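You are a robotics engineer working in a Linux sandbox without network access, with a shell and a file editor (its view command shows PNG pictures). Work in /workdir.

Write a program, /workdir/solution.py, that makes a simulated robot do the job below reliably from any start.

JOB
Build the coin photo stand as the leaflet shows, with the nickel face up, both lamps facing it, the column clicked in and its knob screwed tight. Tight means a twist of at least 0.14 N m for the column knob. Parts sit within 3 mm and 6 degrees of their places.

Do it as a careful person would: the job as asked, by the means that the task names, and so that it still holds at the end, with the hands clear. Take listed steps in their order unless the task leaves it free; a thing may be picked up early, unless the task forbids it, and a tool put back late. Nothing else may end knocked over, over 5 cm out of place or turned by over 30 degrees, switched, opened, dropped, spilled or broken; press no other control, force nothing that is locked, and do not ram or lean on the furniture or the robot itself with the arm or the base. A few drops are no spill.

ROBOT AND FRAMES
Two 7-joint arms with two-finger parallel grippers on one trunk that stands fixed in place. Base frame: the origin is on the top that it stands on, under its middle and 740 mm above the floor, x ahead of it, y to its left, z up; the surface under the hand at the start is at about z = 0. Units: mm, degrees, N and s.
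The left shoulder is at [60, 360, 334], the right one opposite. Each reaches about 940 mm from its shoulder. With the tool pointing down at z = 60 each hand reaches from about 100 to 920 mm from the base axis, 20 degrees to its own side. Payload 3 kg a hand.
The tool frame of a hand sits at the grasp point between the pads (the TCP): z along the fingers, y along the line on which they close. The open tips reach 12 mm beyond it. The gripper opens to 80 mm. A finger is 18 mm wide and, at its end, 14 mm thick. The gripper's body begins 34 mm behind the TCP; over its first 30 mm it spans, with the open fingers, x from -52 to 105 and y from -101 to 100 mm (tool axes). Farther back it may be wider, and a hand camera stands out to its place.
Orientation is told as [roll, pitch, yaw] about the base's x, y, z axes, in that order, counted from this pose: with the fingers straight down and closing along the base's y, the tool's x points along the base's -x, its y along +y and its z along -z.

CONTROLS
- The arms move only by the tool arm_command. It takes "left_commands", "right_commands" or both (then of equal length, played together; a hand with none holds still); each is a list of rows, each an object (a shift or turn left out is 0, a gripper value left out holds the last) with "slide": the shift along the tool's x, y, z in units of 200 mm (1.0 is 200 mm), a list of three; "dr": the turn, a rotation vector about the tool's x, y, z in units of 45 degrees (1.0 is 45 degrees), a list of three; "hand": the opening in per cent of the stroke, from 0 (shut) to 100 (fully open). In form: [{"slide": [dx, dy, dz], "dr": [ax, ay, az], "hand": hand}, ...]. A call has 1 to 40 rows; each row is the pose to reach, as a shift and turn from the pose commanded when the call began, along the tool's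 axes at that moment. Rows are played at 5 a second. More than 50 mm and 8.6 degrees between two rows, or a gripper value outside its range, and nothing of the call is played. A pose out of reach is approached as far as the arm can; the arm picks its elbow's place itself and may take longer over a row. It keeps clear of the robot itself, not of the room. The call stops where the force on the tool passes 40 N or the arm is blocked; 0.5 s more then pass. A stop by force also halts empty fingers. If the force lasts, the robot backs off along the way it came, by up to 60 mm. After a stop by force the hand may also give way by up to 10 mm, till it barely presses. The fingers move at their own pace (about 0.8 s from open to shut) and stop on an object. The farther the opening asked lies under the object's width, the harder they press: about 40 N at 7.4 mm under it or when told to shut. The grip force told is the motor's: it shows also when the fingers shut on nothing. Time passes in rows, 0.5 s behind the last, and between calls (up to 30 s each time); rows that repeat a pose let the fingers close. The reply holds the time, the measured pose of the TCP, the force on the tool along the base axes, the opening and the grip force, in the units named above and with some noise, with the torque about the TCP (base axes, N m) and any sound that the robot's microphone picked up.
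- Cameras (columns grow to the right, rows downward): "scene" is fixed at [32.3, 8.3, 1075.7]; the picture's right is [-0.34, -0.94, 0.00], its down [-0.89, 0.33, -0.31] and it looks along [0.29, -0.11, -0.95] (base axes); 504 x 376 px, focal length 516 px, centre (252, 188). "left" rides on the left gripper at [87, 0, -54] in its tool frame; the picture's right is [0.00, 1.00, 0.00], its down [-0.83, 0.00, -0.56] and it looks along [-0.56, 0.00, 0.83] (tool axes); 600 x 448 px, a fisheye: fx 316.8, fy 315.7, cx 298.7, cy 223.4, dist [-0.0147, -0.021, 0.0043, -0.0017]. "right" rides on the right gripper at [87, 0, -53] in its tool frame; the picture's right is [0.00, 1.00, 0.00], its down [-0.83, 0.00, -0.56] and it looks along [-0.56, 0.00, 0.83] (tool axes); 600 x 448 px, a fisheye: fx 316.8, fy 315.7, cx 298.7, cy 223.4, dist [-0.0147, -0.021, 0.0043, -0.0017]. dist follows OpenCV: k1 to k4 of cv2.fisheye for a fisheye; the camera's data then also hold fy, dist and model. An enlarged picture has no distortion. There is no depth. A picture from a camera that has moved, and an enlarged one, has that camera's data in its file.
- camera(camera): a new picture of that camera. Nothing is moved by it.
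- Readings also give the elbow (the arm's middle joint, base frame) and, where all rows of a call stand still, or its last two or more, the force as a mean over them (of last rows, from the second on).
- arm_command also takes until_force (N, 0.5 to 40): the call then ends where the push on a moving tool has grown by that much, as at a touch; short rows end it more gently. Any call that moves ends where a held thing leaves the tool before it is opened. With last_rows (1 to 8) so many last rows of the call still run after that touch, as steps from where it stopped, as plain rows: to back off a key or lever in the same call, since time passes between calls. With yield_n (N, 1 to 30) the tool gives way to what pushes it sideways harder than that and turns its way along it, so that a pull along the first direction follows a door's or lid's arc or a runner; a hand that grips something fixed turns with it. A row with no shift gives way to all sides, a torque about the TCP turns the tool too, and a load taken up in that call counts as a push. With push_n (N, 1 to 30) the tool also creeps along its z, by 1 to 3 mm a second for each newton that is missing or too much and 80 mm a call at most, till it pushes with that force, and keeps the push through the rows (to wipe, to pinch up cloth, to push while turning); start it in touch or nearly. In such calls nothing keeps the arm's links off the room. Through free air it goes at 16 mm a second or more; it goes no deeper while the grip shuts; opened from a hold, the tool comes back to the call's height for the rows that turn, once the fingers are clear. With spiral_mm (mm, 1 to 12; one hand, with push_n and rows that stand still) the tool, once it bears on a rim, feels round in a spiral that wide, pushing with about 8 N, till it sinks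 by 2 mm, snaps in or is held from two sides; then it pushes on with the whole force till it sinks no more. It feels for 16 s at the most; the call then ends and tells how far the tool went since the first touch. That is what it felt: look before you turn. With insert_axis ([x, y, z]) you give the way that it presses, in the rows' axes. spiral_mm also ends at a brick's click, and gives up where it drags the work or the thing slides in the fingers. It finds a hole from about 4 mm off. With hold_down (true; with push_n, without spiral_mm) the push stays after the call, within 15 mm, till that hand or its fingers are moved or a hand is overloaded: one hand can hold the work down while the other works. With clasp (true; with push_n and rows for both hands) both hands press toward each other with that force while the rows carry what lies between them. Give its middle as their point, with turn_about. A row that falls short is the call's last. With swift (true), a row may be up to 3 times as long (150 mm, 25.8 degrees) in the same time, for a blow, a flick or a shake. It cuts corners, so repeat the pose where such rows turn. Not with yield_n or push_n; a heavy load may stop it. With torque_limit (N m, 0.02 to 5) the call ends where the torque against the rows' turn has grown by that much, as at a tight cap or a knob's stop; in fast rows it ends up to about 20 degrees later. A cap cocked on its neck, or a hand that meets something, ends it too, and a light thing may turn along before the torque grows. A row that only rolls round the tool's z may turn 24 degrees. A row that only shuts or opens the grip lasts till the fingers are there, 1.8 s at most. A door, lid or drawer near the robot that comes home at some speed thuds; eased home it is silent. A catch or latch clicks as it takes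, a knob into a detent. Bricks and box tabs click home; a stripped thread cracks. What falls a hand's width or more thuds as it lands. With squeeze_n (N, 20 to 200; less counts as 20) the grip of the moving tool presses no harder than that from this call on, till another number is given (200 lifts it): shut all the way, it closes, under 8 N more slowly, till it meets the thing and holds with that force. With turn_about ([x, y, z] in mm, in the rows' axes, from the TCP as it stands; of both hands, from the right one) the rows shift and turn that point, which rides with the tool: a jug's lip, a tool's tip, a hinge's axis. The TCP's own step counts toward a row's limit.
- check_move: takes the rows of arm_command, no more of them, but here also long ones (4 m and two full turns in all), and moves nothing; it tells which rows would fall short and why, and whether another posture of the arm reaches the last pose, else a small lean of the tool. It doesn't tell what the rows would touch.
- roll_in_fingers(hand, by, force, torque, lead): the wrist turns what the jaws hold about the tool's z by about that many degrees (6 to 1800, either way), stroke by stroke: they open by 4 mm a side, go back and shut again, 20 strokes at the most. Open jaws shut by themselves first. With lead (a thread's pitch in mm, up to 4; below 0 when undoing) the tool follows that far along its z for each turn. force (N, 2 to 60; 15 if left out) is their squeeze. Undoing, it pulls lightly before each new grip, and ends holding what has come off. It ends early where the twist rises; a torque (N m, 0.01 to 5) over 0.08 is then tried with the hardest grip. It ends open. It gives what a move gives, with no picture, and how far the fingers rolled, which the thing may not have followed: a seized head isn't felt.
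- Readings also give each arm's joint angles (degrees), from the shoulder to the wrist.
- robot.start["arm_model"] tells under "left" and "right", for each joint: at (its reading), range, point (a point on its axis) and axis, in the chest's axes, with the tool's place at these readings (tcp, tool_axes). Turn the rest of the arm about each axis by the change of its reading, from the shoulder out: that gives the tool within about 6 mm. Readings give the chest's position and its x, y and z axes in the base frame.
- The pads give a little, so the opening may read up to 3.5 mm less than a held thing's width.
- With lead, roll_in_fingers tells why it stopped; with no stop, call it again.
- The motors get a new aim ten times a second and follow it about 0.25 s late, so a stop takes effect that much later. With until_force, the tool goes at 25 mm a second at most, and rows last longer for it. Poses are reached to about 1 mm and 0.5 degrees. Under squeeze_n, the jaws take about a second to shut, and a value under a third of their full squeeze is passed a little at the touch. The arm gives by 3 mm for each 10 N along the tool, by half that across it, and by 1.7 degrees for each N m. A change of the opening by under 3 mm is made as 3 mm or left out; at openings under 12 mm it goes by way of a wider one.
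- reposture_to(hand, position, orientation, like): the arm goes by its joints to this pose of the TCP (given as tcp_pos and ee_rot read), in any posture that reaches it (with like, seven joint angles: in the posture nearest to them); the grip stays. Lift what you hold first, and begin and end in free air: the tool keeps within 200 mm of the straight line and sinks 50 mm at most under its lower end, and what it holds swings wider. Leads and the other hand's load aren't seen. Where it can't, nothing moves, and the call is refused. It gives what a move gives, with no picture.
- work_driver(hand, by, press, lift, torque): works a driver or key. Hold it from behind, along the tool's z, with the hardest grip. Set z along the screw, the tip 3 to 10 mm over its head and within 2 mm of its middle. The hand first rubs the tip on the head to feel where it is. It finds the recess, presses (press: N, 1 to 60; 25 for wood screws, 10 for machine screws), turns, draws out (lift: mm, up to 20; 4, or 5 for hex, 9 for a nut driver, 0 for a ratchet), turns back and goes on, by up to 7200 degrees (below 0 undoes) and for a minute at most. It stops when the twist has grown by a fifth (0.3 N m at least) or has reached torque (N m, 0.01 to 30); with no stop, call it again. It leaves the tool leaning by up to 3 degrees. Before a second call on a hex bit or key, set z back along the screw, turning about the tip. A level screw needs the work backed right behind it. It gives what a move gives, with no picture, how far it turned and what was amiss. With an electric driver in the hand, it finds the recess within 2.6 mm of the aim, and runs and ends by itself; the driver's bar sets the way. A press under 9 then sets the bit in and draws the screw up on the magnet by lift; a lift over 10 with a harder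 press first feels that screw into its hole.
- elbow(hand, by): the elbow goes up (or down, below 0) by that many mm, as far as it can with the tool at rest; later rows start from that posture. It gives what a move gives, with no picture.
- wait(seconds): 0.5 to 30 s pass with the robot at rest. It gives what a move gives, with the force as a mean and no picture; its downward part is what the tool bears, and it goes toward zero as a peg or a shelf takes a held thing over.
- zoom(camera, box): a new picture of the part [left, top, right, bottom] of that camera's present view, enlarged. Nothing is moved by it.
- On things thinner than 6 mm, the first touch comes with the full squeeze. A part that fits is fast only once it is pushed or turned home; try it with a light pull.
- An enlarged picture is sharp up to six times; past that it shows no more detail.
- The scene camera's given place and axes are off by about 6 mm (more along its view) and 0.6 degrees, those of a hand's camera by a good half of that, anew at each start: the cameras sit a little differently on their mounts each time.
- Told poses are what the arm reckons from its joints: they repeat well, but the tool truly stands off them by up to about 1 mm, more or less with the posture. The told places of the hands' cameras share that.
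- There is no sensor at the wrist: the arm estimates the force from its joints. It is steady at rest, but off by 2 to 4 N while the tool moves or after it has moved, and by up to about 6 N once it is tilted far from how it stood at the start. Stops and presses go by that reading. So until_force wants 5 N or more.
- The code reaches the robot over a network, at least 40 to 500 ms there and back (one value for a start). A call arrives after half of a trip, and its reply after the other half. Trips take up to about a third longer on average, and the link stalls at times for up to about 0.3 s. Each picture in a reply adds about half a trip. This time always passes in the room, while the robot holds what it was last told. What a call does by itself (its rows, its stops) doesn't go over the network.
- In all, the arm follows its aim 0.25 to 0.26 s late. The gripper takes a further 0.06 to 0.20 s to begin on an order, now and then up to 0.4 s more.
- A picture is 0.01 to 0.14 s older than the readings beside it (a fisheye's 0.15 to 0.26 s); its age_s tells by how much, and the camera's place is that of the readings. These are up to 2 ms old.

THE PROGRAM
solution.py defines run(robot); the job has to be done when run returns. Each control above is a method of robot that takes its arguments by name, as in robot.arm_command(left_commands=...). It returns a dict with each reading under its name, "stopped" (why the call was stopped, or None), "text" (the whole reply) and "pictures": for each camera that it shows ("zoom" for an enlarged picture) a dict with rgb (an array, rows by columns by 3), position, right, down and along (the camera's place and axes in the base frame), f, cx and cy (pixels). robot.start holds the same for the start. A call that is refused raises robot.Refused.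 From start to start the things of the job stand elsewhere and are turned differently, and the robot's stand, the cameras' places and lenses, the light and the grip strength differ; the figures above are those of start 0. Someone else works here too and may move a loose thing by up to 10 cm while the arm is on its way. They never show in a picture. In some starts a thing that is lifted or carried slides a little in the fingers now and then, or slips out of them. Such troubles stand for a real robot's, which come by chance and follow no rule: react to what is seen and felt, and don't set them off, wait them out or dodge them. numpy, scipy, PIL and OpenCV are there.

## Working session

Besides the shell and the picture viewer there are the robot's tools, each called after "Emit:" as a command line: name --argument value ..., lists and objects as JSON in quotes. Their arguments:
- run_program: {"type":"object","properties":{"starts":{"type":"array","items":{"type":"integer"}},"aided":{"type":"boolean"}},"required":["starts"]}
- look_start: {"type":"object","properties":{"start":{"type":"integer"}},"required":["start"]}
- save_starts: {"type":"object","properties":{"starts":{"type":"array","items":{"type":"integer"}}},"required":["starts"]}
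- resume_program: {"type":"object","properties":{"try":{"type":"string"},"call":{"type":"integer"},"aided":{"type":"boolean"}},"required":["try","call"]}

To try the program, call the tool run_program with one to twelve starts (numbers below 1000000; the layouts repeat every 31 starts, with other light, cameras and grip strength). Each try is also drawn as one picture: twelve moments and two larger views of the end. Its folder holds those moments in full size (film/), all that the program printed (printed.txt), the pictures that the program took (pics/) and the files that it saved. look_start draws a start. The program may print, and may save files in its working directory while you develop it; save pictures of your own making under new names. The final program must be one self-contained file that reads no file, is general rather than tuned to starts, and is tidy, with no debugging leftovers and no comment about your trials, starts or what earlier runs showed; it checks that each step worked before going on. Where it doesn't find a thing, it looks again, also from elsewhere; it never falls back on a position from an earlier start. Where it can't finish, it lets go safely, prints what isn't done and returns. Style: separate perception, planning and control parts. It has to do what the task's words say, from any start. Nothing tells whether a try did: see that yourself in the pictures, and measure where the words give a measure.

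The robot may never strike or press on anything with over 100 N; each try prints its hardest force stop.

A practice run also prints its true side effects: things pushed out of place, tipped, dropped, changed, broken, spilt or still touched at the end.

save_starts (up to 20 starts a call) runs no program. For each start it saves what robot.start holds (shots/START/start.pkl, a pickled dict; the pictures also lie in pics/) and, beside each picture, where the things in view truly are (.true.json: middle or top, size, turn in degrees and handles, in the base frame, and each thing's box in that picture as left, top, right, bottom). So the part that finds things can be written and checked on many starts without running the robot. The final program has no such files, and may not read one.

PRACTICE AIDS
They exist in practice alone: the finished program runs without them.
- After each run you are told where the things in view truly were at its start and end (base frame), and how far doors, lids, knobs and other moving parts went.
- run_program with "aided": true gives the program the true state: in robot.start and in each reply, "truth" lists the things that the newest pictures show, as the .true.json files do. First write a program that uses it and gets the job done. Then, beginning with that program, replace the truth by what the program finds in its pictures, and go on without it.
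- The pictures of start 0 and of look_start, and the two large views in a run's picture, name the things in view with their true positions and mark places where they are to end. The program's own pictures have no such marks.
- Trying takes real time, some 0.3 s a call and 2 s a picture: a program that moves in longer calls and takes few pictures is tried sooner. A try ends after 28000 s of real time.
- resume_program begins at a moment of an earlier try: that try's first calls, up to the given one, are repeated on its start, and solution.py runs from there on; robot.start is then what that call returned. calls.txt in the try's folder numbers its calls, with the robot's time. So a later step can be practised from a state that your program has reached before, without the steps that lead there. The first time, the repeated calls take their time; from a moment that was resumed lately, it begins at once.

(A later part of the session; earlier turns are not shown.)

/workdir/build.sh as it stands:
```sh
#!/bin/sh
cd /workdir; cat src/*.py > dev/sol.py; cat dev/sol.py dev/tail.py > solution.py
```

```bash
cd /workdir && grep -c leant runs/046*/log.txt | tr '\n' ' '; grep -h "# room" runs/046*/log.txt | awk '{print $3}' | sort -g | head -8 | tr '\n' ' '; echo; grep -h "# held" runs/046*/log.txt | sort -k3 -g | head -3; grep -h "heard" runs/046_*/log.txt | sed 's/.*heard/heard/' | cut -c1-70 | sort | uniq -c; grep -B6 "SETBACK the knob" runs/046_start3111/log.txt | cut -c1-220
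```

```text
runs/046_start3104/log.txt:0 runs/046_start3107/log.txt:0 runs/046_start3108/log.txt:0 runs/046_start3109/log.txt:0 runs/046_start3110/log.txt:0 runs/046_start3111/log.txt:0 0.32 0.39 0.57 0.61 0.63 0.75 0.76 0.86 
   # held 0.66 [ 0.63  0.43 -0.15 -0.11 -0.13  0.1 ]
   # held 0.68 [-0.01 -0.15  0.05  0.1  -0.1   0.07]
   # held 0.71 [ 0.14 -0.05  0.   -0.01 -0.13 -0.04]
      6 heard: snap
458 t595 arm_ r commands=8 [ 215.9 -429.   109.4] [ -1.  57. -91.] w 30.1 g 0.0 F [-0.4 -0.6  1.1] M [-0.3  -0.09  0.14]   
459 t598 repo r  [ 342.2 -532.7   89.9] [ 27.  -6. -46.] q [-15,0,-17,164,81,25,-66] w 30.1 g 0.1 F [ 1.5 -1.  -1.2] M [0.38 0.13 0.07] dq21  
460 t601 repo r  [ 296.3 -521.3  125.3] [-15.  -6.  -3.] q [-4,0,-7,160,129,-18,-139] w 30.1 g 0.0 F [ 0.4 -1.4 -1.7] M [0.29 0.12 0.04] dq41  
461 t603 repo r  [ 249.5 -396.6  101.9] [-0. 12. 30.] q [-38,10,42,157,154,-28,-180] w 30.1 g 0.1 F [ 0.3 -2.1  0.6] M [ 0.27 -0.12 -0.16] dq2  
463 camera
   # inspect 0.36 [ 6.98  1.51 -0.28]
   # SETBACK the knob is not where it was
--
499 t676 repo l  [333.7  14.9 532.5] [  -1.   -5. -102.] q [30,-23,15,112,11,88,-58] w 56.6 g 0.0 F [-0.2  0.3  0.8] M [-0.09 -0.16 -0.01] dq1  
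500 t677 repo l  [416.6 -99.9 373.4] [  -5.   -7. -128.] q [33,7,18,103,6,74,-79] w 56.6 g 0.0 F [0.1 0.5 1.4] M [-0.2   0.06  0.16] dq5  
501 t679 repo l  [ 356.6 -232.4  308. ] [  -2.   -8. -124.] q [49,20,14,96,3,62,-63] w 56.6 g 0.0 F [-0.7  0.9  0.7] M [-0.09 -0.1  -0.02] dq1  
502 t680 repo l  [ 251.4 -343.6  231.9] [  -0.  -12. -120.] q [60,34,16,88,0,50,-47] w 56.6 g 0.0 F [0.5 0.1 0.9] M [-0.01  0.1   0.05] dq3  
504 camera
   # inspect 0.62 [14.55 -0.32  1.29]
   # SETBACK the knob is not where it was
```

Emit:
run_program --starts '[3112,3114,3115,3116,3118,3120]'

```text
start 3112: the program ran to its end; ended at 973 s after 601 calls; force stops 0; side effects: none; picture: runs/047_start3112/film.png
truly, at the start (base frame, mm): photo stand base middle [365.0, -56.0, 20.0], turned -93.0 degrees; coin stage middle [239.0, 131.0, 18.0], turned 44.0 degrees; nickel capsule middle [239.0, 308.0, 10.0], turned -71.0 degrees; diffuser tube middle [330.0, 121.0, 28.0], turned -67.0 degrees; plug-in lamp middle [308.0, 219.0, 44.0], turned -126.0 degrees; plug-in lamp middle [419.0, 212.0, 44.0], turned -146.0 degrees; height spacer middle [279.0, -455.0, 16.0], turned 61.0 degrees; camera arm middle [342.0, -305.0, 18.0], turned 15.0 degrees; macro camera middle [254.0, -275.0, 49.0], turned -3.0 degrees; square column middle [405.0, -230.0, 80.0], turned -88.0 degrees; column knob middle [253.0, -351.0, 18.0], turned 114.0 degrees; photo stand leaflet middle [609.0, -109.0, 133.0], turned -99.0 degrees; camera parts board middle [337.0, -298.0, 14.0], turned -88.0 degrees; stage parts board middle [335.0, 195.0, 11.0], turned -90.0 degrees
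truly, at the end (base frame, mm): photo stand base middle [366.0, -58.0, 20.0], turned -93.0 degrees; coin stage middle [344.0, -57.0, 28.0], turned -103.0 degrees; nickel capsule middle [344.0, -57.0, 39.0], turned -151.0 degrees; diffuser tube middle [345.0, -56.0, 44.0], turned -11.0 degrees; plug-in lamp middle [347.0, 9.0, 46.0], turned -2.0 degrees; plug-in lamp middle [341.0, -122.0, 46.0], turned 178.0 degrees; height spacer middle [421.0, -60.0, 78.0], turned -3.0 degrees; camera arm middle [381.0, -58.0, 125.0], turned -93.0 degrees; macro camera middle [345.0, -56.0, 129.0], turned -20.0 degrees; column knob middle [421.0, -60.0, 146.0], turned -22.0 degrees
Trying again: the camera arm is not where it was.
The stand is built.

start 3114: the program ran to its end; ended at 1147 s after 621 calls; force stops 0; side effects: none; picture: runs/047_start3114/film.png
truly, at the start (base frame, mm): photo stand base middle [373.0, 33.0, 20.0], turned 92.0 degrees; coin stage middle [296.0, 255.0, 18.0], turned 56.0 degrees; nickel capsule middle [233.0, 429.0, 5.0], turned 75.0 degrees; diffuser tube middle [396.0, 225.0, 28.0], turned 43.0 degrees; plug-in lamp middle [340.0, 379.0, 44.0], turned 176.0 degrees; plug-in lamp middle [434.0, 387.0, 44.0], turned -12.0 degrees; height spacer middle [509.0, -205.0, 16.0], turned -47.0 degrees; camera arm middle [233.0, -140.0, 18.0], turned -95.0 degrees; macro camera middle [339.0, -409.0, 19.0], turned 150.0 degrees; square column middle [405.0, -155.0, 80.0], turned -90.0 degrees; column knob middle [249.0, -292.0, 18.0], turned -56.0 degrees; photo stand leaflet middle [612.0, 109.0, 133.0], turned -90.0 degrees; camera parts board middle [335.0, -220.0, 14.0], turned -90.0 degrees; stage parts board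 middle [335.0, 295.0, 11.0], turned -90.0 degrees
truly, at the end (base frame, mm): photo stand base middle [373.0, 33.0, 20.0], turned 92.0 degrees; coin stage middle [395.0, 34.0, 28.0], turned -108.0 degrees; nickel capsule middle [396.0, 34.0, 39.0], turned -150.0 degrees; diffuser tube middle [394.0, 34.0, 44.0], turned 150.0 degrees; plug-in lamp middle [392.0, 100.0, 46.0], turned 2.0 degrees; plug-in lamp middle [397.0, -31.0, 46.0], turned -178.0 degrees; height spacer middle [318.0, 32.0, 78.0], turned 91.0 degrees; camera arm middle [358.0, 32.0, 125.0], turned 91.0 degrees; macro camera middle [394.0, 33.0, 130.0], turned -77.0 degrees; square column middle [318.0, 32.0, 78.0], turned -88.0 degrees; column knob middle [318.0, 32.0, 146.0], turned 82.0 degrees; coin sorter leaflet middle [679.0, 110.0, 893.0], turned -90.0 degrees
Trying again: the nickel capsule is not where it was.
The stand is built.

start 3115: the program ran to its end; ended at 1046 s after 662 calls; force stops 0; side effects: none; picture: runs/047_start3115/film.png
truly, at the start (base frame, mm): photo stand base middle [381.0, 64.0, 20.0], turned -87.0 degrees; coin stage middle [291.0, 278.0, 18.0], turned 94.0 degrees; nickel capsule middle [263.0, 399.0, 13.0], turned 9.0 degrees; diffuser tube middle [370.0, 259.0, 28.0], turned 52.0 degrees; plug-in lamp middle [309.0, 347.0, 44.0], turned -119.0 degrees; plug-in lamp middle [168.0, 182.0, 8.0], turned 131.0 degrees; height spacer middle [320.0, -372.0, 16.0], turned -168.0 degrees; camera arm middle [233.0, -131.0, 18.0], turned -128.0 degrees; macro camera middle [373.0, -287.0, 49.0], turned -61.0 degrees; square column middle [407.0, -145.0, 80.0], turned -86.0 degrees; column knob middle [213.0, -249.0, 15.0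], turned -38.0 degrees; camera parts board middle [341.0, -215.0, 14.0], turned -86.0 degrees; photo stand leaflet middle [627.0, 35.0, 133.0], turned -79.0 degrees; stage parts board middle [333.0, 298.0, 11.0], turned -89.0 degrees
truly, at the end (base frame, mm): photo stand base middle [381.0, 64.0, 20.0], turned -87.0 degrees; coin stage middle [360.0, 63.0, 28.0], turned -83.0 degrees; nickel capsule middle [359.0, 63.0, 39.0], turned 102.0 degrees; diffuser tube middle [360.0, 64.0, 44.0], turned 160.0 degrees; plug-in lamp middle [356.0, 129.0, 46.0], turned 3.0 degrees; plug-in lamp middle [363.0, -3.0, 46.0], turned -177.0 degrees; height spacer middle [437.0, 67.0, 78.0], turned 3.0 degrees; camera arm middle [396.0, 65.0, 125.0], turned -87.0 degrees; macro camera middle [360.0, 63.0, 129.0], turned 152.0 degrees; column knob middle [436.0, 67.0, 146.0], turned 129.0 degrees
The stand is built.

start 3116: the program ran to its end; ended at 995 s after 596 calls; force stops 0; side effects: none; picture: runs/047_start3116/film.png
truly, at the start (base frame, mm): photo stand base middle [308.0, -50.0, 20.0], turned 169.0 degrees; coin stage middle [306.0, 172.0, 18.0], turned 26.0 degrees; nickel capsule middle [254.0, 304.0, 12.0], turned -76.0 degrees; diffuser tube middle [385.0, 140.0, 28.0], turned -90.0 degrees; plug-in lamp middle [311.0, 321.0, 36.0], turned 2.0 degrees; plug-in lamp middle [392.0, 282.0, 44.0], turned 48.0 degrees; height spacer middle [431.0, -374.0, 46.0], turned 7.0 degrees; camera arm middle [390.0, -204.0, 14.0], turned 90.0 degrees; macro camera middle [233.0, -259.0, 49.0], turned 96.0 degrees; square column middle [398.0, -273.0, 80.0], turned -93.0 degrees; column knob middle [240.0, -413.0, 18.0], turned -20.0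 degrees; photo stand leaflet middle [585.0, -179.0, 133.0], turned -90.0 degrees; camera parts board middle [325.0, -334.0, 14.0], turned -93.0 degrees; stage parts board middle [335.0, 195.0, 11.0], turned -90.0 degrees
truly, at the end (base frame, mm): photo stand base middle [308.0, -50.0, 20.0], turned 169.0 degrees; coin stage middle [312.0, -29.0, 28.0], turned 30.0 degrees; nickel capsule middle [311.0, -28.0, 39.0], turned 154.0 degrees; diffuser tube middle [312.0, -29.0, 44.0], turned 19.0 degrees; plug-in lamp middle [247.0, -16.0, 46.0], turned 79.0 degrees; plug-in lamp middle [377.0, -41.0, 46.0], turned -101.0 degrees; height spacer middle [298.0, -104.0, 78.0], turned -101.0 degrees; camera arm middle [305.0, -65.0, 125.0], turned 169.0 degrees; macro camera middle [312.0, -29.0, 129.0], turned 114.0 degrees; column knob middle [297.0, -104.0, 146.0], turned -60.0 degrees
Trying again: the fingers met something.
The stand is built.

start 3118: the program ran to its end; ended at 1224 s after 676 calls; force stops 0; side effects: none; picture: runs/047_start3118/film.png
truly, at the start (base frame, mm): photo stand base middle [343.0, -37.0, 20.0], turned -168.0 degrees; coin stage middle [231.0, 172.0, 18.0], turned -31.0 degrees; nickel capsule middle [220.0, 307.0, 10.0], turned -69.0 degrees; diffuser tube middle [373.0, 221.0, 28.0], turned 134.0 degrees; plug-in lamp middle [293.0, 286.0, 16.0], turned 115.0 degrees; plug-in lamp middle [437.0, 262.0, 44.0], turned 79.0 degrees; height spacer middle [421.0, -305.0, 46.0], turned 127.0 degrees; camera arm middle [330.0, -240.0, 18.0], turned 0.0 degrees; macro camera middle [348.0, -454.0, 19.0], turned 179.0 degrees; square column middle [405.0, -205.0, 80.0], turned -90.0 degrees; column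 knob middle [241.0, -286.0, 18.0], turned -91.0 degrees; photo stand leaflet middle [628.0, -17.0, 133.0], turned -95.0 degrees; camera parts board middle [335.0, -270.0, 14.0], turned -90.0 degrees; stage parts board middle [339.0, 252.0, 11.0], turned -90.0 degrees
truly, at the end (base frame, mm): photo stand base middle [343.0, -37.0, 20.0], turned -168.0 degrees; coin stage middle [337.0, -16.0, 28.0], turned -34.0 degrees; nickel capsule middle [337.0, -16.0, 39.0], turned 175.0 degrees; diffuser tube middle [338.0, -16.0, 44.0], turned 41.0 degrees; plug-in lamp middle [403.0, -2.0, 46.0], turned -79.0 degrees; plug-in lamp middle [274.0, -29.0, 46.0], turned 102.0 degrees; height spacer middle [354.0, -91.0, 78.0], turned -78.0 degrees; camera arm middle [346.0, -52.0, 125.0], turned -169.0 degrees; macro camera middle [339.0, -16.0, 130.0], turned 68.0 degrees; square column middle [354.0, -91.0, 78.0], turned 12.0 degrees; column knob middle [354.0, -91.0, 146.0], turned -4.0 degrees
Trying again: the lamp is not where it was.
Trying again: the arm finds no way there.
The stand is built.

start 3120: the program ran to its end; ended at 1166 s after 591 calls; force stops 0; side effects: none; picture: runs/047_start3120/film.png
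truly, at the start (base frame, mm): photo stand base middle [351.0, -52.0, 20.0], turned -88.0 degrees; coin stage middle [315.0, 167.0, 18.0], turned 18.0 degrees; nickel capsule middle [223.0, 267.0, 11.0], turned 35.0 degrees; diffuser tube middle [397.0, 181.0, 28.0], turned -152.0 degrees; plug-in lamp middle [219.0, 224.0, 36.0], turned -70.0 degrees; plug-in lamp middle [449.0, 88.0, 44.0], turned -67.0 degrees; height spacer middle [467.0, -277.0, 21.0], turned 170.0 degrees; camera arm middle [219.0, -241.0, 18.0], turned -39.0 degrees; macro camera middle [346.0, -364.0, 49.0], turned -162.0 degrees; square column middle [398.0, -229.0, 80.0], turned -87.0 degrees; column knob middle [236.0, -333.0, 18.0], turned 3.0 degrees; photo stand leaflet middle [618.0, -146.0, 133.0], turned -95.0 degrees; camera parts board middle [332.0, -298.0, 14.0], turned -87.0 degrees; stage parts board middle [340.0, 181.0, 11.0], turned -89.0 degrees
truly, at the end (base frame, mm): photo stand base middle [352.0, -52.0, 20.0], turned -88.0 degrees; coin stage middle [330.0, -52.0, 28.0], turned -24.0 degrees; nickel capsule middle [331.0, -53.0, 39.0], turned -110.0 degrees; diffuser tube middle [330.0, -52.0, 44.0], turned -60.0 degrees; plug-in lamp middle [327.0, 13.0, 46.0], turned 2.0 degrees; plug-in lamp middle [332.0, -118.0, 46.0], turned -178.0 degrees; height spacer middle [407.0, -50.0, 78.0], turned -88.0 degrees; camera arm middle [367.0, -51.0, 125.0], turned -88.0 degrees; macro camera middle [330.0, -52.0, 130.0], turned 81.0 degrees; column knob middle [406.0, -50.0, 146.0], turned 155.0 degrees
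The stand is built.
```

```bash
cd /workdir; grep -c leant runs/047*/log.txt | tr '\n' ' '; grep -h "# room" runs/047*/log.txt | awk '{print $3}' | sort -g | head -8 | tr '\n' ' '; echo; grep -h "# held" runs/047*/log.txt | sort -k3 -g | head -3; grep -h "heard" runs/047_*/log.txt | sed 's/.*heard/heard/' | cut -c1-70 | sort | uniq -c; grep -B12 -A14 "SETBACK the fingers" runs/047_start3116/log.txt | cut -c1-220; echo; grep -B10 -A6 "SETBACK the arm" runs/047_start3118/log.txt | cut -c1-220; echo; grep -h -o " dq[0-9]*" runs/04[4-7]*/log.txt | sed 's/ dq//' | sort -n | awk '{a[NR]=$1} END {print NR, a[int(NR*.9)], a[int(NR*.99)], a[NR-20], a[NR-10], a[NR-5], a[NR]}'
```

```text
runs/047_start3112/log.txt:0 runs/047_start3114/log.txt:0 runs/047_start3115/log.txt:0 runs/047_start3116/log.txt:0 runs/047_start3118/log.txt:0 runs/047_start3120/log.txt:0 -1.05 -0.05 0.13 0.26 0.65 0.66 0.84 0.96 
   # held 0.67 [ 0.58  0.81  0.1   0.09 -0.03  0.12]
   # held 0.7 [ 0.24  0.48  0.25 -0.01 -0.12 -0.04]
   # held 0.72 [ 1.27  0.53 -0.25  0.14 -0.18  0.18]
      6 heard: snap
129 t216 arm_ l commands=1 [253.8 262.5  93.9] [ -0.  12. -90.] w 43.0 g 0.2 F [-0.9 -0.2 -1.8] M [ 0.1  -0.11 -0.1 ]   
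130 t219 repo l  [355.3 212.   90.7] [  10.   12. -130.] q [-4,16,53,159,94,-26,-181] w 43.0 g 0.0 F [-2.  -0.9 -1.9] M [-0.09 -0.09 -0.22] dq1  
131 t221 repo l  [486.6 173.1 159.5] [  25.   22. -149.] q [-20,11,54,158,42,-23,-166] w 43.0 g 0.0 F [ 1.6 -0.6 -2.3] M [-0.11  0.28 -0.36] dq4  
132 t223 repo l  [538.  151.2 224.6] [  26.   37. -172.] q [-42,8,63,156,-4,-23,-159] w 43.0 g 0.1 F [ 0.9  3.6 -1.5] M [-0.56  0.23 -0.63] dq1  
133 t224 repo l  [545.2 297.  185.9] [  15.   33. -177.] q [-52,9,47,155,-43,-16,-144] w 43.0 g 0.0 F [ 0.2  0.7 -0.1] M [-0.28  0.19 -0.38] dq5  
134 t226 repo l  [474.3 455.3 135.5] [  2.  25. 180.] q [-71,10,39,156,-74,-9,-138] w 43.0 g 0.1 F [-0.9  0.7  0.1] M [-0.12 -0.03 -0.16] dq1  
135 t229 repo l  [331.  588.8  89.9] [  -9.   14. -180.] q [-82,10,24,154,-114,-3,-122] w 43.0 g 0.0 F [ 0.8 -0.5 -2. ] M [ 0.01  0.12 -0.04] dq3  
136 t230 repo l  [258.6 312.3  52.3] [ 14.  22. 140.] q [-83,32,45,164,-149,-3,-115] w 43.0 g 0.0 F [-0.5  1.2  0.3] M [-0.14  0.13 -0.18] dq0  
138 camera
   # inspect 0.77 [-0.75  0.79 -1.21]
140 t234 arm_ l commands=1 [256.5 313.   48.3] [ 14.  23. 140.] w 43.0 g 0.0 F [1.9 1.4 0.7] M [-0.06  0.29 -0.18]   
141 t235 arm_ l commands=5 il_force=10 [253.9 309.9  30.4] [ 14.  23. 140.] w 43.0 g 0.1 F [ 0.3 -0.1  0.3] M [-0.01  0.26 -0.11]   left hand out of reach, approached as far as the arm can: row 5 (row 5: the arm would me
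   # SETBACK the fingers met something
   # == nickel capsule 1
142 t237 arm_ l commands=8 [260.  316.6  68.6] [ 14.  23. 140.] w 43.0 g 0.1 F [-1.1  1.3  1.3] M [-0.16  0.03 -0.42]   
143 t246 repo l  [319.7 407.2  65.3] [ -8.   6. 132.] q [-54,8,24,162,-130,-1,-127] w 43.0 g 0.0 F [-1.6  0.  -2. ] M [-0.21 -0.31 -0.2 ] dq1  
144 t248 repo l  [463.5 444.8 230.6] [-52.   1. 135.] q [-4,-20,-5,162,-106,30,-137] w 43.0 g 0.1 F [-1.8 -1.6 -1.4] M [-0.12 -0.11 -0.37] dq1  
145 t250 repo l  [453.5 372.2 329.8] [-46.  13. 145.] q [44,-46,-32,162,-80,60,-149] w 43.0 g 0.1 F [ 2.   0.3 -1.4] M [-0.12  0.25 -0.04] dq3  
146 t252 repo l  [295.4 231.6 225.9] [ -0. -12. 120.] q [94,-72,-63,163,-55,92,-161] w 43.0 g 0.1 F [-1.2 -1.2 -1.8] M [ 0.08  0.04 -0.09] dq3  
148 camera
   # inspect 0.71 [ 0.24  0.45 -1.2 ]
150 t256 repo l  [275.1 136.1 309.1] [ 22.  -2. 143.] q [72,-51,-37,161,-6,62,-168] w 43.0 g 0.0 F [-1.7 -0.2 -1.4] M [-0.19  0.06  0.  ] dq0  
151 t258 repo l  [358.9  69.  302.8] [  37.    0. -180.] q [51,-30,-12,160,43,32,-174] w 43.0 g 0.0 F [-0.6  2.7  0.6] M [-0.29  0.03 -0.25] dq1  
152 t260 repo l  [413.  149.9 186.6] [  30.   -1. -132.] q [27,-8,16,158,96,2,-184] w 43.0 g 0.1 F [ 1.6 -0.9  0.6] M [-0.11  0.22 -0.27] dq2  
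153 t262 repo l  [253.2 261.9  94.5] [  0.  12. -90.] q [4,13,43,157,142,-28,-187] w 43.0 g 0.0 F [-0.8 -1.3 -0.5] M [ 0.11  0.03 -0.17] dq2  
155 camera
   # inspect 0.87 [ 0.06 -0.15 -0.74]

329 t529 repo r  [441.6 259.1 155.1] [ 6. -1. 69.] q [49,44,10,80,-1,57,-12] w 49.0 g 0.1 F [0.7 1.1 0.2] M [-0.02  0.2   0.04] dq1  
330 t532 repo r  [437.4 262.  155.2] [  0.   0. -11.] q [51,43,10,81,-8,56,74] w 49.0 g 0.1 F [ 0.2  1.9 -1.1] M [-0.06  0.18 -0.08] dq2  
331 t533 repo r  [437.6 262.5  95.8] [  0.   0. -11.] q [49,49,13,81,-12,51,76] w 49.0 g 0.1 F [ 0.8 -0.5  0.9] M [0.   0.31 0.11] dq0  
333 camera
   # inspect 0.91 [ 0.44  0.26 -0.13]
335 t537 arm_ r commands=1 [437.6 262.3  90.1] [  0.   0. -11.] w 49.0 g 0.1 F [0.6 0.1 1. ] M [0.07 0.04 0.04]   
336 t539 arm_ r commands=5 il_force=10 [437.8 262.3  65.2] [  0.   0. -11.] w 49.0 g 0.0 F [0.2 0.7 0.5] M [0.14 0.34 0.07]   
337 t541 arm_ r commands=4 queeze_n=60 [437.7 262.3  65.3] [  0.   0. -11.] w 36.0 g 28.9 F [0.2 0.8 0.6] M [0.11 0.35 0.07]   
338 t543 arm_ r commands=7 [437.3 262.2  95.9] [  0.   0. -11.] w 36.0 g 28.9 F [ 1.5  1.6 -1.6] M [-0.02  0.31 -0.18]   
339 t544 arm_ r commands=2 [437.7 262.5 125.5] [  0.   0. -11.] w 36.0 g 29.2 F [ 0.   1.2 -0.7] M [0.05 0.1  0.08]   
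   # SETBACK the arm finds no way there
   # == lamp 2
341 camera
   # held 0.89 [-0.56 -0.13  0.21 -0.02 -0.07  0.15]
344 t549 repo r  [438.9 261.8 256.4] [  0.   0. -11.] q [49,37,14,76,-9,67,74] w 36.0 g 28.8 F [-0.3  1.6 -0.4] M [-0.01  0.12 -0.06] dq1  
345 t552 repo r  [561.4  71.2 284.3] [-1. -0. 24.] q [30,23,12,95,-7,63,21] w 36.0 g 29.3 F [0.1 3.3 0.1] M [-0.36  0.28  0.16] dq1  
346 t554 repo r  [ 599.4 -145.5  298.2] [-1.  1. 58.] q [13,8,10,114,-4,59,-34] w 36.0 g 28.5 F [1.2 3.1 0. ] M [-0.22  0.26 -0.03] dq3  

4008 4 11 17 26 30 66
```

```bash
cd /workdir && cp -r src dev/src_bak_047 && python3 dev/final.py && cp dev/final_solution.py solution.py && wc -l solution.py && sed -n 1,40p solution.py && grep -n "note\|_tb\|pickle\|open(\"\|truth" solution.py; grep -n "#" solution.py | grep -v "# ====" | cut -c1-170
```

```text
unused def run
undefined [] 2523 lines
2523 solution.py
"""Builds the coin photo stand from its leaflet with two arms and their hand cameras.

The file has five parts: geometry, the shapes of the things, perception, planning and control.
Lengths are in mm, angles in degrees, poses are 4 x 4 matrices in the robot's base frame.
"""
import itertools
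from collections import Counter
from contextlib import contextmanager, suppress
from dataclasses import dataclass
from functools import cached_property, lru_cache
from typing import NamedTuple

import cv2
import numpy as np
from numpy.linalg import inv as inverse
from scipy import ndimage
from scipy.spatial.transform import Rotation

# ======================================================================================
# Geometry
# ======================================================================================

X, Y, Z = np.eye(3)


def pose(position=(0, 0, 0), rotation=np.eye(3)):
    matrix = np.eye(4)
    matrix[:3, :3], matrix[:3, 3] = rotation, position
    return matrix


def shift(x=0.0, y=0.0, z=0.0):
    return pose((x, y, z))


def turn(axis, degrees=1.0):
    return pose(rotation=cv2.Rodrigues(np.radians(degrees) * np.asarray(axis, float))[0])


def transform(matrix, points):
20:# Geometry
264:# The things of the job
285:    symmetry: int = 1           # in how many headings it is the same
287:    rare_rests: tuple = ()      # those that it takes only after a fall
288:    reversible: bool = False    # whether it is the same upside down
290:    mark: tuple = ()            # the radius of a circle that one face shows, and which: 1 upper, -1 lower
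291:    seats: tuple = ()           # its places in the frame of the stand's base
292:    entry: int = 0              # the way from the first touch down to the seat
293:    thread: float = 0.0         # the part of that way which it has to be screwed
294:    drop: float = 0.0           # how far over a seat that bears no push it is let go
295:    push: float = 20.0          # the most force that it is pushed home with
297:    bulk: Shape | None = None   # what to keep clear of, where that is more than the shape
328:        self.views = []         # those that show it at this place
415:FASTENED = (COLUMN, KNOB)       # these have to be clicked in or screwed down
434:NEAREST_WALL = -490.0       # the right arm takes up the room as far as here
436:# The camera's post and the arms' feet, with the margin that the robot keeps round them.
452:# Perception: pictures and edges
455:# For each colour, against the table's wood: mean and spread of log(R/G), log(B/G), log brightness.
668:# Perception: finding things
815:    elif kind is LEAFLET:       # its colour also fills the space behind it
851:# Perception: measuring things from near
854:GRAZING = 0.25      # the sine of the angle under which a glossy face shows its surroundings
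936:                between = -0.9 + 0.65 * max(0, place[2, 1])     # a face that looks up gets more light
1038:# Planning: the arms' kinematics
1050:# Balls that cover an arm: the joint that carries each, its centre there and its radius.
1131:# Planning: free space, grasps and routes
1135:EITHER = dict.fromkeys(SIDES, 0)        # the arms that may be used, each with its cost
1137:HANDS_APART = 170.0     # from where a hand comes to take a part from the other
1138:# The room above the table that may be taken by anything, and by a loose part.
1210:        self.clicked = False        # whether the column was last heard to click in
1211:        self.failures = []          # the grasps that failed in the present step, each with its penalty
1793:# Control: one arm
1797:FAST, SLOW, CREEP, FEEL = 30.0, 5.0, 1.5, 0.5       # mm for each row of a move
1798:GIVE = 0.35                                         # mm by which an arm yields to each newton
1827:        self.held = self.hold = self.width = None       # the part in the fingers, its pose there, its width
1829:        self.slack = 0.0        # how far a push has left the robot's own aim under the commanded pose
2005:# Control: looking round
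2009:# Places of the left tool (x, y, yaw, pitch) from which its camera overlooks the table.
2098:        for thing in world.things:      # the views from above have shown all things off by the same way
2164:# Control: the job
2169:LIGHT, GENTLE, FIRM = 8.0, 14.0, 36.0       # pushes, in newtons
2180:        self.grasp = None       # the grasp that the hand is at or on its way to
2181:        self.lost = None        # a thing that was found missing from its place
```

Emit:
run_program --starts '[21,22,23,24,25]'

```text
start 21: the program ran to its end; ended at 1231 s after 588 calls; force stops 0; side effects: none; picture: runs/048_start21/film.png
truly, at the start (base frame, mm): photo stand base middle [320.0, -160.0, 20.0], turned 97.0 degrees; coin stage middle [295.0, 25.0, 18.0], turned -69.0 degrees; nickel capsule middle [234.0, 141.0, 13.0], turned -118.0 degrees; diffuser tube middle [393.0, 42.0, 28.0], turned -87.0 degrees; plug-in lamp middle [286.0, 172.0, 16.0], turned -104.0 degrees; plug-in lamp middle [431.0, 102.0, 44.0], turned -33.0 degrees; height spacer middle [312.0, -504.0, 46.0], turned -167.0 degrees; camera arm middle [337.0, -397.0, 18.0], turned -6.0 degrees; macro camera middle [437.0, -504.0, 49.0], turned 67.0 degrees; square column middle [416.0, -371.0, 80.0], turned -96.0 degrees; column knob middle [229.0, -515.0, 18.0], turned -148.0 degrees; photo stand leaflet middle [628.0, -128.0, 133.0], turned -83.0 degrees; camera parts board middle [339.0, -428.0, 14.0], turned -96.0 degrees; stage parts board middle [340.0, 94.0, 11.0], turned -87.0 degrees
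truly, at the end (base frame, mm): photo stand base middle [320.0, -159.0, 20.0], turned 97.0 degrees; coin stage middle [342.0, -157.0, 28.0], turned -47.0 degrees; nickel capsule middle [342.0, -157.0, 39.0], turned 24.0 degrees; diffuser tube middle [342.0, -157.0, 44.0], turned 88.0 degrees; plug-in lamp middle [350.0, -222.0, 46.0], turned -173.0 degrees; plug-in lamp middle [334.0, -91.0, 46.0], turned 7.0 degrees; height spacer middle [265.0, -166.0, 78.0], turned -173.0 degrees; camera arm middle [305.0, -162.0, 125.0], turned 97.0 degrees; macro camera middle [341.0, -158.0, 129.0], turned 73.0 degrees; square column middle [265.0, -166.0, 78.0], turned -173.0 degrees; column knob middle [265.0, -166.0, 146.0], turned -126.0 degrees
Trying again: the diffuser tube is not where it was.
The stand is built.

start 22: the program ran to its end; ended at 940 s after 552 calls; force stops 0; side effects: none; picture: runs/048_start22/film.png
truly, at the start (base frame, mm): photo stand base middle [285.0, -64.0, 20.0], turned 95.0 degrees; coin stage middle [251.0, 160.0, 18.0], turned 22.0 degrees; nickel capsule middle [260.0, 263.0, 13.0], turned 67.0 degrees; diffuser tube middle [350.0, 166.0, 28.0], turned 65.0 degrees; plug-in lamp middle [328.0, 320.0, 36.0], turned 98.0 degrees; plug-in lamp middle [467.0, 101.0, 27.0], turned 1.0 degrees; height spacer middle [365.0, -405.0, 46.0], turned -87.0 degrees; camera arm middle [332.0, -286.0, 18.0], turned 171.0 degrees; macro camera middle [452.0, -329.0, 49.0], turned 65.0 degrees; square column middle [409.0, -237.0, 80.0], turned -87.0 degrees; column knob middle [283.0, -389.0, 18.0], turned -29.0 degrees; photo stand leaflet middle [593.0, 16.0, 133.0], turned -88.0 degrees; camera parts board middle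 [343.0, -306.0, 14.0], turned -87.0 degrees; stage parts board middle [324.0, 193.0, 11.0], turned -89.0 degrees
truly, at the end (base frame, mm): photo stand base middle [285.0, -64.0, 20.0], turned 95.0 degrees; coin stage middle [307.0, -61.0, 28.0], turned -62.0 degrees; nickel capsule middle [306.0, -61.0, 39.0], turned 43.0 degrees; diffuser tube middle [307.0, -61.0, 44.0], turned -79.0 degrees; plug-in lamp middle [301.0, 4.0, 46.0], turned 5.0 degrees; plug-in lamp middle [313.0, -127.0, 46.0], turned -174.0 degrees; height spacer middle [231.0, -69.0, 78.0], turned -175.0 degrees; camera arm middle [270.0, -65.0, 125.0], turned 95.0 degrees; macro camera middle [307.0, -62.0, 130.0], turned 160.0 degrees; column knob middle [231.0, -69.0, 146.0], turned 97.0 degrees
The stand is built.

start 23: the program ran to its end; ended at 1110 s after 621 calls; force stops 1, the hardest at 47 N; side effects: none; picture: runs/048_start23/film.png
truly, at the start (base frame, mm): photo stand base middle [327.0, -23.0, 20.0], turned 9.0 degrees; coin stage middle [312.0, 162.0, 18.0], turned 149.0 degrees; nickel capsule middle [222.0, 286.0, 12.0], turned -25.0 degrees; diffuser tube middle [403.0, 176.0, 28.0], turned 150.0 degrees; plug-in lamp middle [309.0, 335.0, 36.0], turned -154.0 degrees; plug-in lamp middle [425.0, 349.0, 8.0], turned -172.0 degrees; height spacer middle [316.0, -440.0, 46.0], turned 46.0 degrees; camera arm middle [202.0, -243.0, 17.0], turned -139.0 degrees; macro camera middle [444.0, -392.0, 49.0], turned -14.0 degrees; square column middle [402.0, -274.0, 80.0], turned -89.0 degrees; column knob middle [247.0, -414.0, 18.0], turned -28.0 degrees; photo stand leaflet middle [614.0, -166.0, 133.0], turned -100.0 degrees; camera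 parts board middle [333.0, -340.0, 14.0], turned -89.0 degrees; stage parts board middle [335.0, 195.0, 11.0], turned -90.0 degrees
truly, at the end (base frame, mm): photo stand base middle [326.0, -23.0, 20.0], turned 10.0 degrees; coin stage middle [330.0, -44.0, 28.0], turned 39.0 degrees; nickel capsule middle [330.0, -44.0, 39.0], turned -83.0 degrees; diffuser tube middle [330.0, -44.0, 44.0], turned -141.0 degrees; plug-in lamp middle [265.0, -55.0, 46.0], turned 100.0 degrees; plug-in lamp middle [395.0, -33.0, 46.0], turned -81.0 degrees; height spacer middle [317.0, 32.0, 78.0], turned -80.0 degrees; camera arm middle [324.0, -8.0, 125.0], turned 9.0 degrees; macro camera middle [329.0, -44.0, 130.0], turned 70.0 degrees; square column middle [317.0, 32.0, 78.0], turned 9.0 degrees; column knob middle [317.0, 32.0, 146.0], turned -115.0 degrees
The stand is built.

start 24: the program ran to its end; ended at 1015 s after 577 calls; force stops 0; side effects: none; picture: runs/048_start24/film.png
truly, at the start (base frame, mm): photo stand base middle [280.0, -151.0, 20.0], turned 63.0 degrees; coin stage middle [309.0, 32.0, 18.0], turned -86.0 degrees; nickel capsule middle [230.0, 208.0, 10.0], turned 22.0 degrees; diffuser tube middle [376.0, 23.0, 28.0], turned 90.0 degrees; plug-in lamp middle [214.0, 133.0, 36.0], turned -63.0 degrees; plug-in lamp middle [514.0, 122.0, 18.0], turned 66.0 degrees; height spacer middle [374.0, -341.0, 46.0], turned 148.0 degrees; camera arm middle [258.0, -364.0, 18.0], turned 83.0 degrees; macro camera middle [358.0, -447.0, 49.0], turned 77.0 degrees; square column middle [421.0, -377.0, 80.0], turned -89.0 degrees; column knob middle [233.0, -479.0, 18.0], turned -56.0 degrees; photo stand leaflet middle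 [624.0, -214.0, 133.0], turned -98.0 degrees; camera parts board middle [351.0, -443.0, 14.0], turned -89.0 degrees; stage parts board middle [335.0, 95.0, 11.0], turned -90.0 degrees
truly, at the end (base frame, mm): photo stand base middle [280.0, -151.0, 20.0], turned 63.0 degrees; coin stage middle [300.0, -161.0, 28.0], turned -8.0 degrees; nickel capsule middle [300.0, -162.0, 39.0], turned -45.0 degrees; diffuser tube middle [300.0, -161.0, 44.0], turned -117.0 degrees; plug-in lamp middle [330.0, -102.0, 46.0], turned -27.0 degrees; plug-in lamp middle [269.0, -219.0, 46.0], turned 153.0 degrees; height spacer middle [231.0, -125.0, 78.0], turned 153.0 degrees; camera arm middle [266.0, -144.0, 125.0], turned 62.0 degrees; macro camera middle [299.0, -161.0, 129.0], turned -39.0 degrees; column knob middle [231.0, -125.0, 146.0], turned -159.0 degrees
The stand is built.

start 25: the program ran to its end; ended at 16 s after 11 calls; force stops 0; side effects: none; picture: runs/048_start25/film.png
truly, at the start (base frame, mm): photo stand base middle [281.0, 89.0, 20.0], turned 3.0 degrees; coin stage middle [279.0, 311.0, 18.0], turned 75.0 degrees; nickel capsule middle [280.0, 386.0, 13.0], turned -88.0 degrees; diffuser tube middle [394.0, 296.0, 28.0], turned -88.0 degrees; plug-in lamp middle [331.0, 434.0, 44.0], turned -35.0 degrees; plug-in lamp middle [435.0, 454.0, 44.0], turned -170.0 degrees; height spacer middle [318.0, -253.0, 46.0], turned 58.0 degrees; camera arm middle [319.0, -155.0, 18.0], turned -15.0 degrees; macro camera middle [152.0, -137.0, 19.0], turned -91.0 degrees; square column middle [405.0, -105.0, 80.0], turned -90.0 degrees; column knob middle [204.0, -196.0, 15.0], turned -33.0 degrees; photo stand leaflet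 middle [604.0, 11.0, 133.0], turned -86.0 degrees; stage parts board middle [342.0, 349.0, 11.0], turned -88.0 degrees; camera parts board middle [335.0, -170.0, 14.0], turned -90.0 degrees
truly, at the end (base frame, mm): photo stand base middle [281.0, 89.0, 20.0], turned 3.0 degrees; coin stage middle [279.0, 311.0, 18.0], turned 75.0 degrees; nickel capsule middle [280.0, 386.0, 13.0], turned -88.0 degrees; diffuser tube middle [394.0, 296.0, 28.0], turned -88.0 degrees; plug-in lamp middle [331.0, 434.0, 44.0], turned -35.0 degrees; plug-in lamp middle [435.0, 454.0, 44.0], turned -170.0 degrees; height spacer middle [318.0, -253.0, 46.0], turned 58.0 degrees; camera arm middle [319.0, -155.0, 18.0], turned -15.0 degrees; macro camera middle [152.0, -137.0, 19.0], turned -91.0 degrees; square column middle [405.0, -105.0, 80.0], turned -90.0 degrees; column knob middle [204.0, -196.0, 15.0], turned -33.0 degrees
Stopped: the arm met something. Not done: coin stage, nickel capsule, diffuser tube, lamp, lamp, column, spacer, camera arm, knob, macro camera.
```

```bash
cd /workdir && cat runs/048_start25/calls.txt | cut -c1-330; ls runs/048_start25 runs/048_start25/pics; grep -n -i "stop" runs/048_start23/calls.txt | cut -c1-200 | head -20
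```

```text
1 1.0 s arm_command
2 2.0 s arm_command
3 3.1 s wait
4 3.1 s camera
5 5.2 s reposture_to
6 6.8 s reposture_to
7 8.5 s reposture_to
8 10.9 s reposture_to
9 12.4 s wait
10 14.4 s reposture_to
11 16.2 s reposture_to
runs/048_start25:
calls.txt
film
film.png
pics
printed.txt
solution.py

runs/048_start25/pics:
000_left.json
000_left.png
000_right.json
000_right.png
000_scene.json
000_scene.png
004_right.json
004_right.png
```

View /workdir/runs/048_start25/film.png

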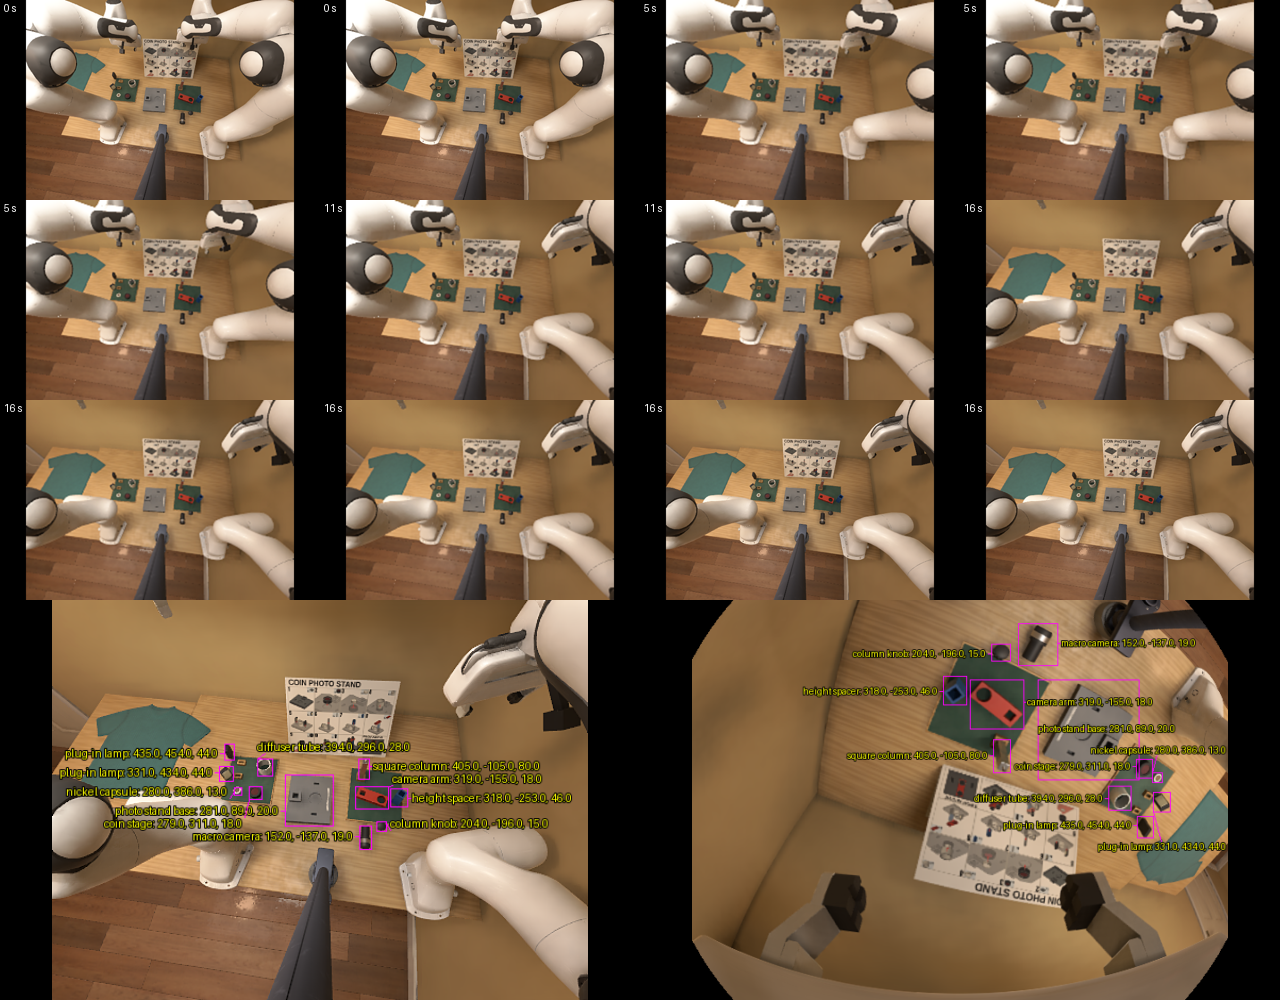

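```bash
cd /workdir && ./build.sh
```

```text
(no output)
```

Emit:
run_program --starts '[25,23,56,87]'

```text
start 25: the program ran to its end; ended at 17 s after 11 calls; force stops 0; side effects: none; picture: runs/049_start25/film.png
truly, at the start (base frame, mm): photo stand base middle [281.0, 89.0, 20.0], turned 3.0 degrees; coin stage middle [279.0, 311.0, 18.0], turned 75.0 degrees; nickel capsule middle [280.0, 386.0, 13.0], turned -88.0 degrees; diffuser tube middle [394.0, 296.0, 28.0], turned -88.0 degrees; plug-in lamp middle [331.0, 434.0, 44.0], turned -35.0 degrees; plug-in lamp middle [435.0, 454.0, 44.0], turned -170.0 degrees; height spacer middle [318.0, -253.0, 46.0], turned 58.0 degrees; camera arm middle [319.0, -155.0, 18.0], turned -15.0 degrees; macro camera middle [152.0, -137.0, 19.0], turned -91.0 degrees; square column middle [405.0, -105.0, 80.0], turned -90.0 degrees; column knob middle [204.0, -196.0, 15.0], turned -33.0 degrees; photo stand leaflet middle [604.0, 11.0, 133.0], turned -86.0 degrees; stage parts board middle [342.0, 349.0, 11.0], turned -88.0 degrees; camera parts board middle [335.0, -170.0, 14.0], turned -90.0 degrees
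truly, at the end (base frame, mm): photo stand base middle [281.0, 89.0, 20.0], turned 3.0 degrees; coin stage middle [279.0, 311.0, 18.0], turned 75.0 degrees; nickel capsule middle [280.0, 386.0, 13.0], turned -88.0 degrees; diffuser tube middle [394.0, 296.0, 28.0], turned -88.0 degrees; plug-in lamp middle [331.0, 434.0, 44.0], turned -35.0 degrees; plug-in lamp middle [435.0, 454.0, 44.0], turned -170.0 degrees; height spacer middle [318.0, -253.0, 46.0], turned 58.0 degrees; camera arm middle [319.0, -155.0, 18.0], turned -15.0 degrees; macro camera middle [152.0, -137.0, 19.0], turned -91.0 degrees; square column middle [405.0, -105.0, 80.0], turned -90.0 degrees; column knob middle [204.0, -196.0, 15.0], turned -33.0 degrees
Stopped: the arm met something. Not done: coin stage, nickel capsule, diffuser tube, lamp, lamp, column, spacer, camera arm, knob, macro camera.

start 23: the program ran to its end; ended at 1137 s after 628 calls; force stops 0; side effects: none; picture: runs/049_start23/film.png
truly, at the start (base frame, mm): photo stand base middle [327.0, -23.0, 20.0], turned 9.0 degrees; coin stage middle [312.0, 162.0, 18.0], turned 149.0 degrees; nickel capsule middle [222.0, 286.0, 12.0], turned -25.0 degrees; diffuser tube middle [403.0, 176.0, 28.0], turned 150.0 degrees; plug-in lamp middle [309.0, 335.0, 36.0], turned -154.0 degrees; plug-in lamp middle [425.0, 349.0, 8.0], turned -172.0 degrees; height spacer middle [316.0, -440.0, 46.0], turned 46.0 degrees; camera arm middle [202.0, -243.0, 17.0], turned -139.0 degrees; macro camera middle [444.0, -392.0, 49.0], turned -14.0 degrees; square column middle [402.0, -274.0, 80.0], turned -89.0 degrees; column knob middle [247.0, -414.0, 18.0], turned -28.0 degrees; photo stand leaflet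 middle [614.0, -166.0, 133.0], turned -100.0 degrees; camera parts board middle [333.0, -340.0, 14.0], turned -89.0 degrees; stage parts board middle [335.0, 195.0, 11.0], turned -90.0 degrees
truly, at the end (base frame, mm): photo stand base middle [327.0, -23.0, 20.0], turned 9.0 degrees; coin stage middle [330.0, -44.0, 28.0], turned 99.0 degrees; nickel capsule middle [330.0, -44.0, 39.0], turned 53.0 degrees; diffuser tube middle [330.0, -45.0, 44.0], turned -6.0 degrees; plug-in lamp middle [265.0, -55.0, 46.0], turned 99.0 degrees; plug-in lamp middle [395.0, -34.0, 46.0], turned -81.0 degrees; height spacer middle [318.0, 31.0, 78.0], turned -81.0 degrees; camera arm middle [324.0, -8.0, 125.0], turned 9.0 degrees; macro camera middle [330.0, -44.0, 130.0], turned 10.0 degrees; square column middle [318.0, 32.0, 78.0], turned 9.0 degrees; column knob middle [318.0, 32.0, 146.0], turned 57.0 degrees
The stand is built.

start 56: the program ran to its end; ended at 18 s after 12 calls; force stops 0; side effects: none; picture: runs/049_start56/film.png
truly, at the start (base frame, mm): photo stand base middle [281.0, 89.0, 20.0], turned 3.0 degrees; coin stage middle [279.0, 311.0, 18.0], turned 75.0 degrees; nickel capsule middle [280.0, 386.0, 13.0], turned -88.0 degrees; diffuser tube middle [394.0, 296.0, 28.0], turned -88.0 degrees; plug-in lamp middle [331.0, 435.0, 44.0], turned -35.0 degrees; plug-in lamp middle [435.0, 454.0, 44.0], turned -170.0 degrees; height spacer middle [318.0, -253.0, 46.0], turned 58.0 degrees; camera arm middle [319.0, -155.0, 18.0], turned -15.0 degrees; macro camera middle [152.0, -137.0, 19.0], turned -91.0 degrees; square column middle [405.0, -105.0, 80.0], turned -90.0 degrees; column knob middle [204.0, -196.0,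 15.0], turned -33.0 degrees; photo stand leaflet middle [604.0, 12.0, 133.0], turned -86.0 degrees; stage parts board middle [342.0, 349.0, 11.0], turned -88.0 degrees; camera parts board middle [335.0, -170.0, 14.0], turned -90.0 degrees
truly, at the end (base frame, mm): photo stand base middle [281.0, 89.0, 20.0], turned 3.0 degrees; coin stage middle [279.0, 311.0, 18.0], turned 75.0 degrees; nickel capsule middle [280.0, 386.0, 13.0], turned -88.0 degrees; diffuser tube middle [394.0, 296.0, 28.0], turned -88.0 degrees; plug-in lamp middle [331.0, 435.0, 44.0], turned -35.0 degrees; plug-in lamp middle [435.0, 454.0, 44.0], turned -170.0 degrees; height spacer middle [318.0, -253.0, 46.0], turned 58.0 degrees; camera arm middle [319.0, -155.0, 18.0], turned -15.0 degrees; macro camera middle [152.0, -137.0, 19.0], turned -91.0 degrees; square column middle [405.0, -105.0, 80.0], turned -90.0 degrees; column knob middle [204.0, -196.0, 15.0], turned -33.0 degrees
Stopped: the arm met something. Not done: coin stage, nickel capsule, diffuser tube, lamp, lamp, column, spacer, camera arm, knob, macro camera.

start 87: the program ran to its end; ended at 1209 s after 693 calls; force stops 0; side effects: none; picture: runs/049_start87/film.png
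truly, at the start (base frame, mm): photo stand base middle [281.0, 89.0, 20.0], turned 3.0 degrees; coin stage middle [279.0, 311.0, 18.0], turned 75.0 degrees; nickel capsule middle [280.0, 386.0, 13.0], turned -88.0 degrees; diffuser tube middle [394.0, 296.0, 28.0], turned -88.0 degrees; plug-in lamp middle [331.0, 435.0, 44.0], turned -35.0 degrees; plug-in lamp middle [435.0, 454.0, 44.0], turned -170.0 degrees; height spacer middle [318.0, -253.0, 46.0], turned 58.0 degrees; camera arm middle [319.0, -155.0, 18.0], turned -15.0 degrees; macro camera middle [152.0, -137.0, 19.0], turned -91.0 degrees; square column middle [405.0, -105.0, 80.0], turned -90.0 degrees; column knob middle [204.0, -196.0, 15.0], turned -33.0 degrees; stage parts board middle [342.0, 349.0, 11.0], turned -88.0 degrees; photo stand leaflet middle [604.0, 12.0, 133.0], turned -86.0 degrees; camera parts board middle [335.0, -170.0, 14.0], turned -90.0 degrees
truly, at the end (base frame, mm): photo stand base middle [281.0, 89.0, 20.0], turned 3.0 degrees; coin stage middle [282.0, 68.0, 28.0], turned -43.0 degrees; nickel capsule middle [282.0, 68.0, 39.0], turned -47.0 degrees; diffuser tube middle [282.0, 67.0, 44.0], turned -54.0 degrees; plug-in lamp middle [216.0, 64.0, 46.0], turned 93.0 degrees; plug-in lamp middle [348.0, 71.0, 46.0], turned -87.0 degrees; height spacer middle [277.0, 144.0, 78.0], turned 3.0 degrees; camera arm middle [280.0, 105.0, 125.0], turned 3.0 degrees; macro camera middle [282.0, 68.0, 130.0], turned -58.0 degrees; column knob middle [278.0, 144.0, 146.0], turned 77.0 degrees
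Trying again: the knob is not where it was.
Trying again: the macro camera is not where it was.
Trying again: the macro camera is not where it was.
The stand is built.
```

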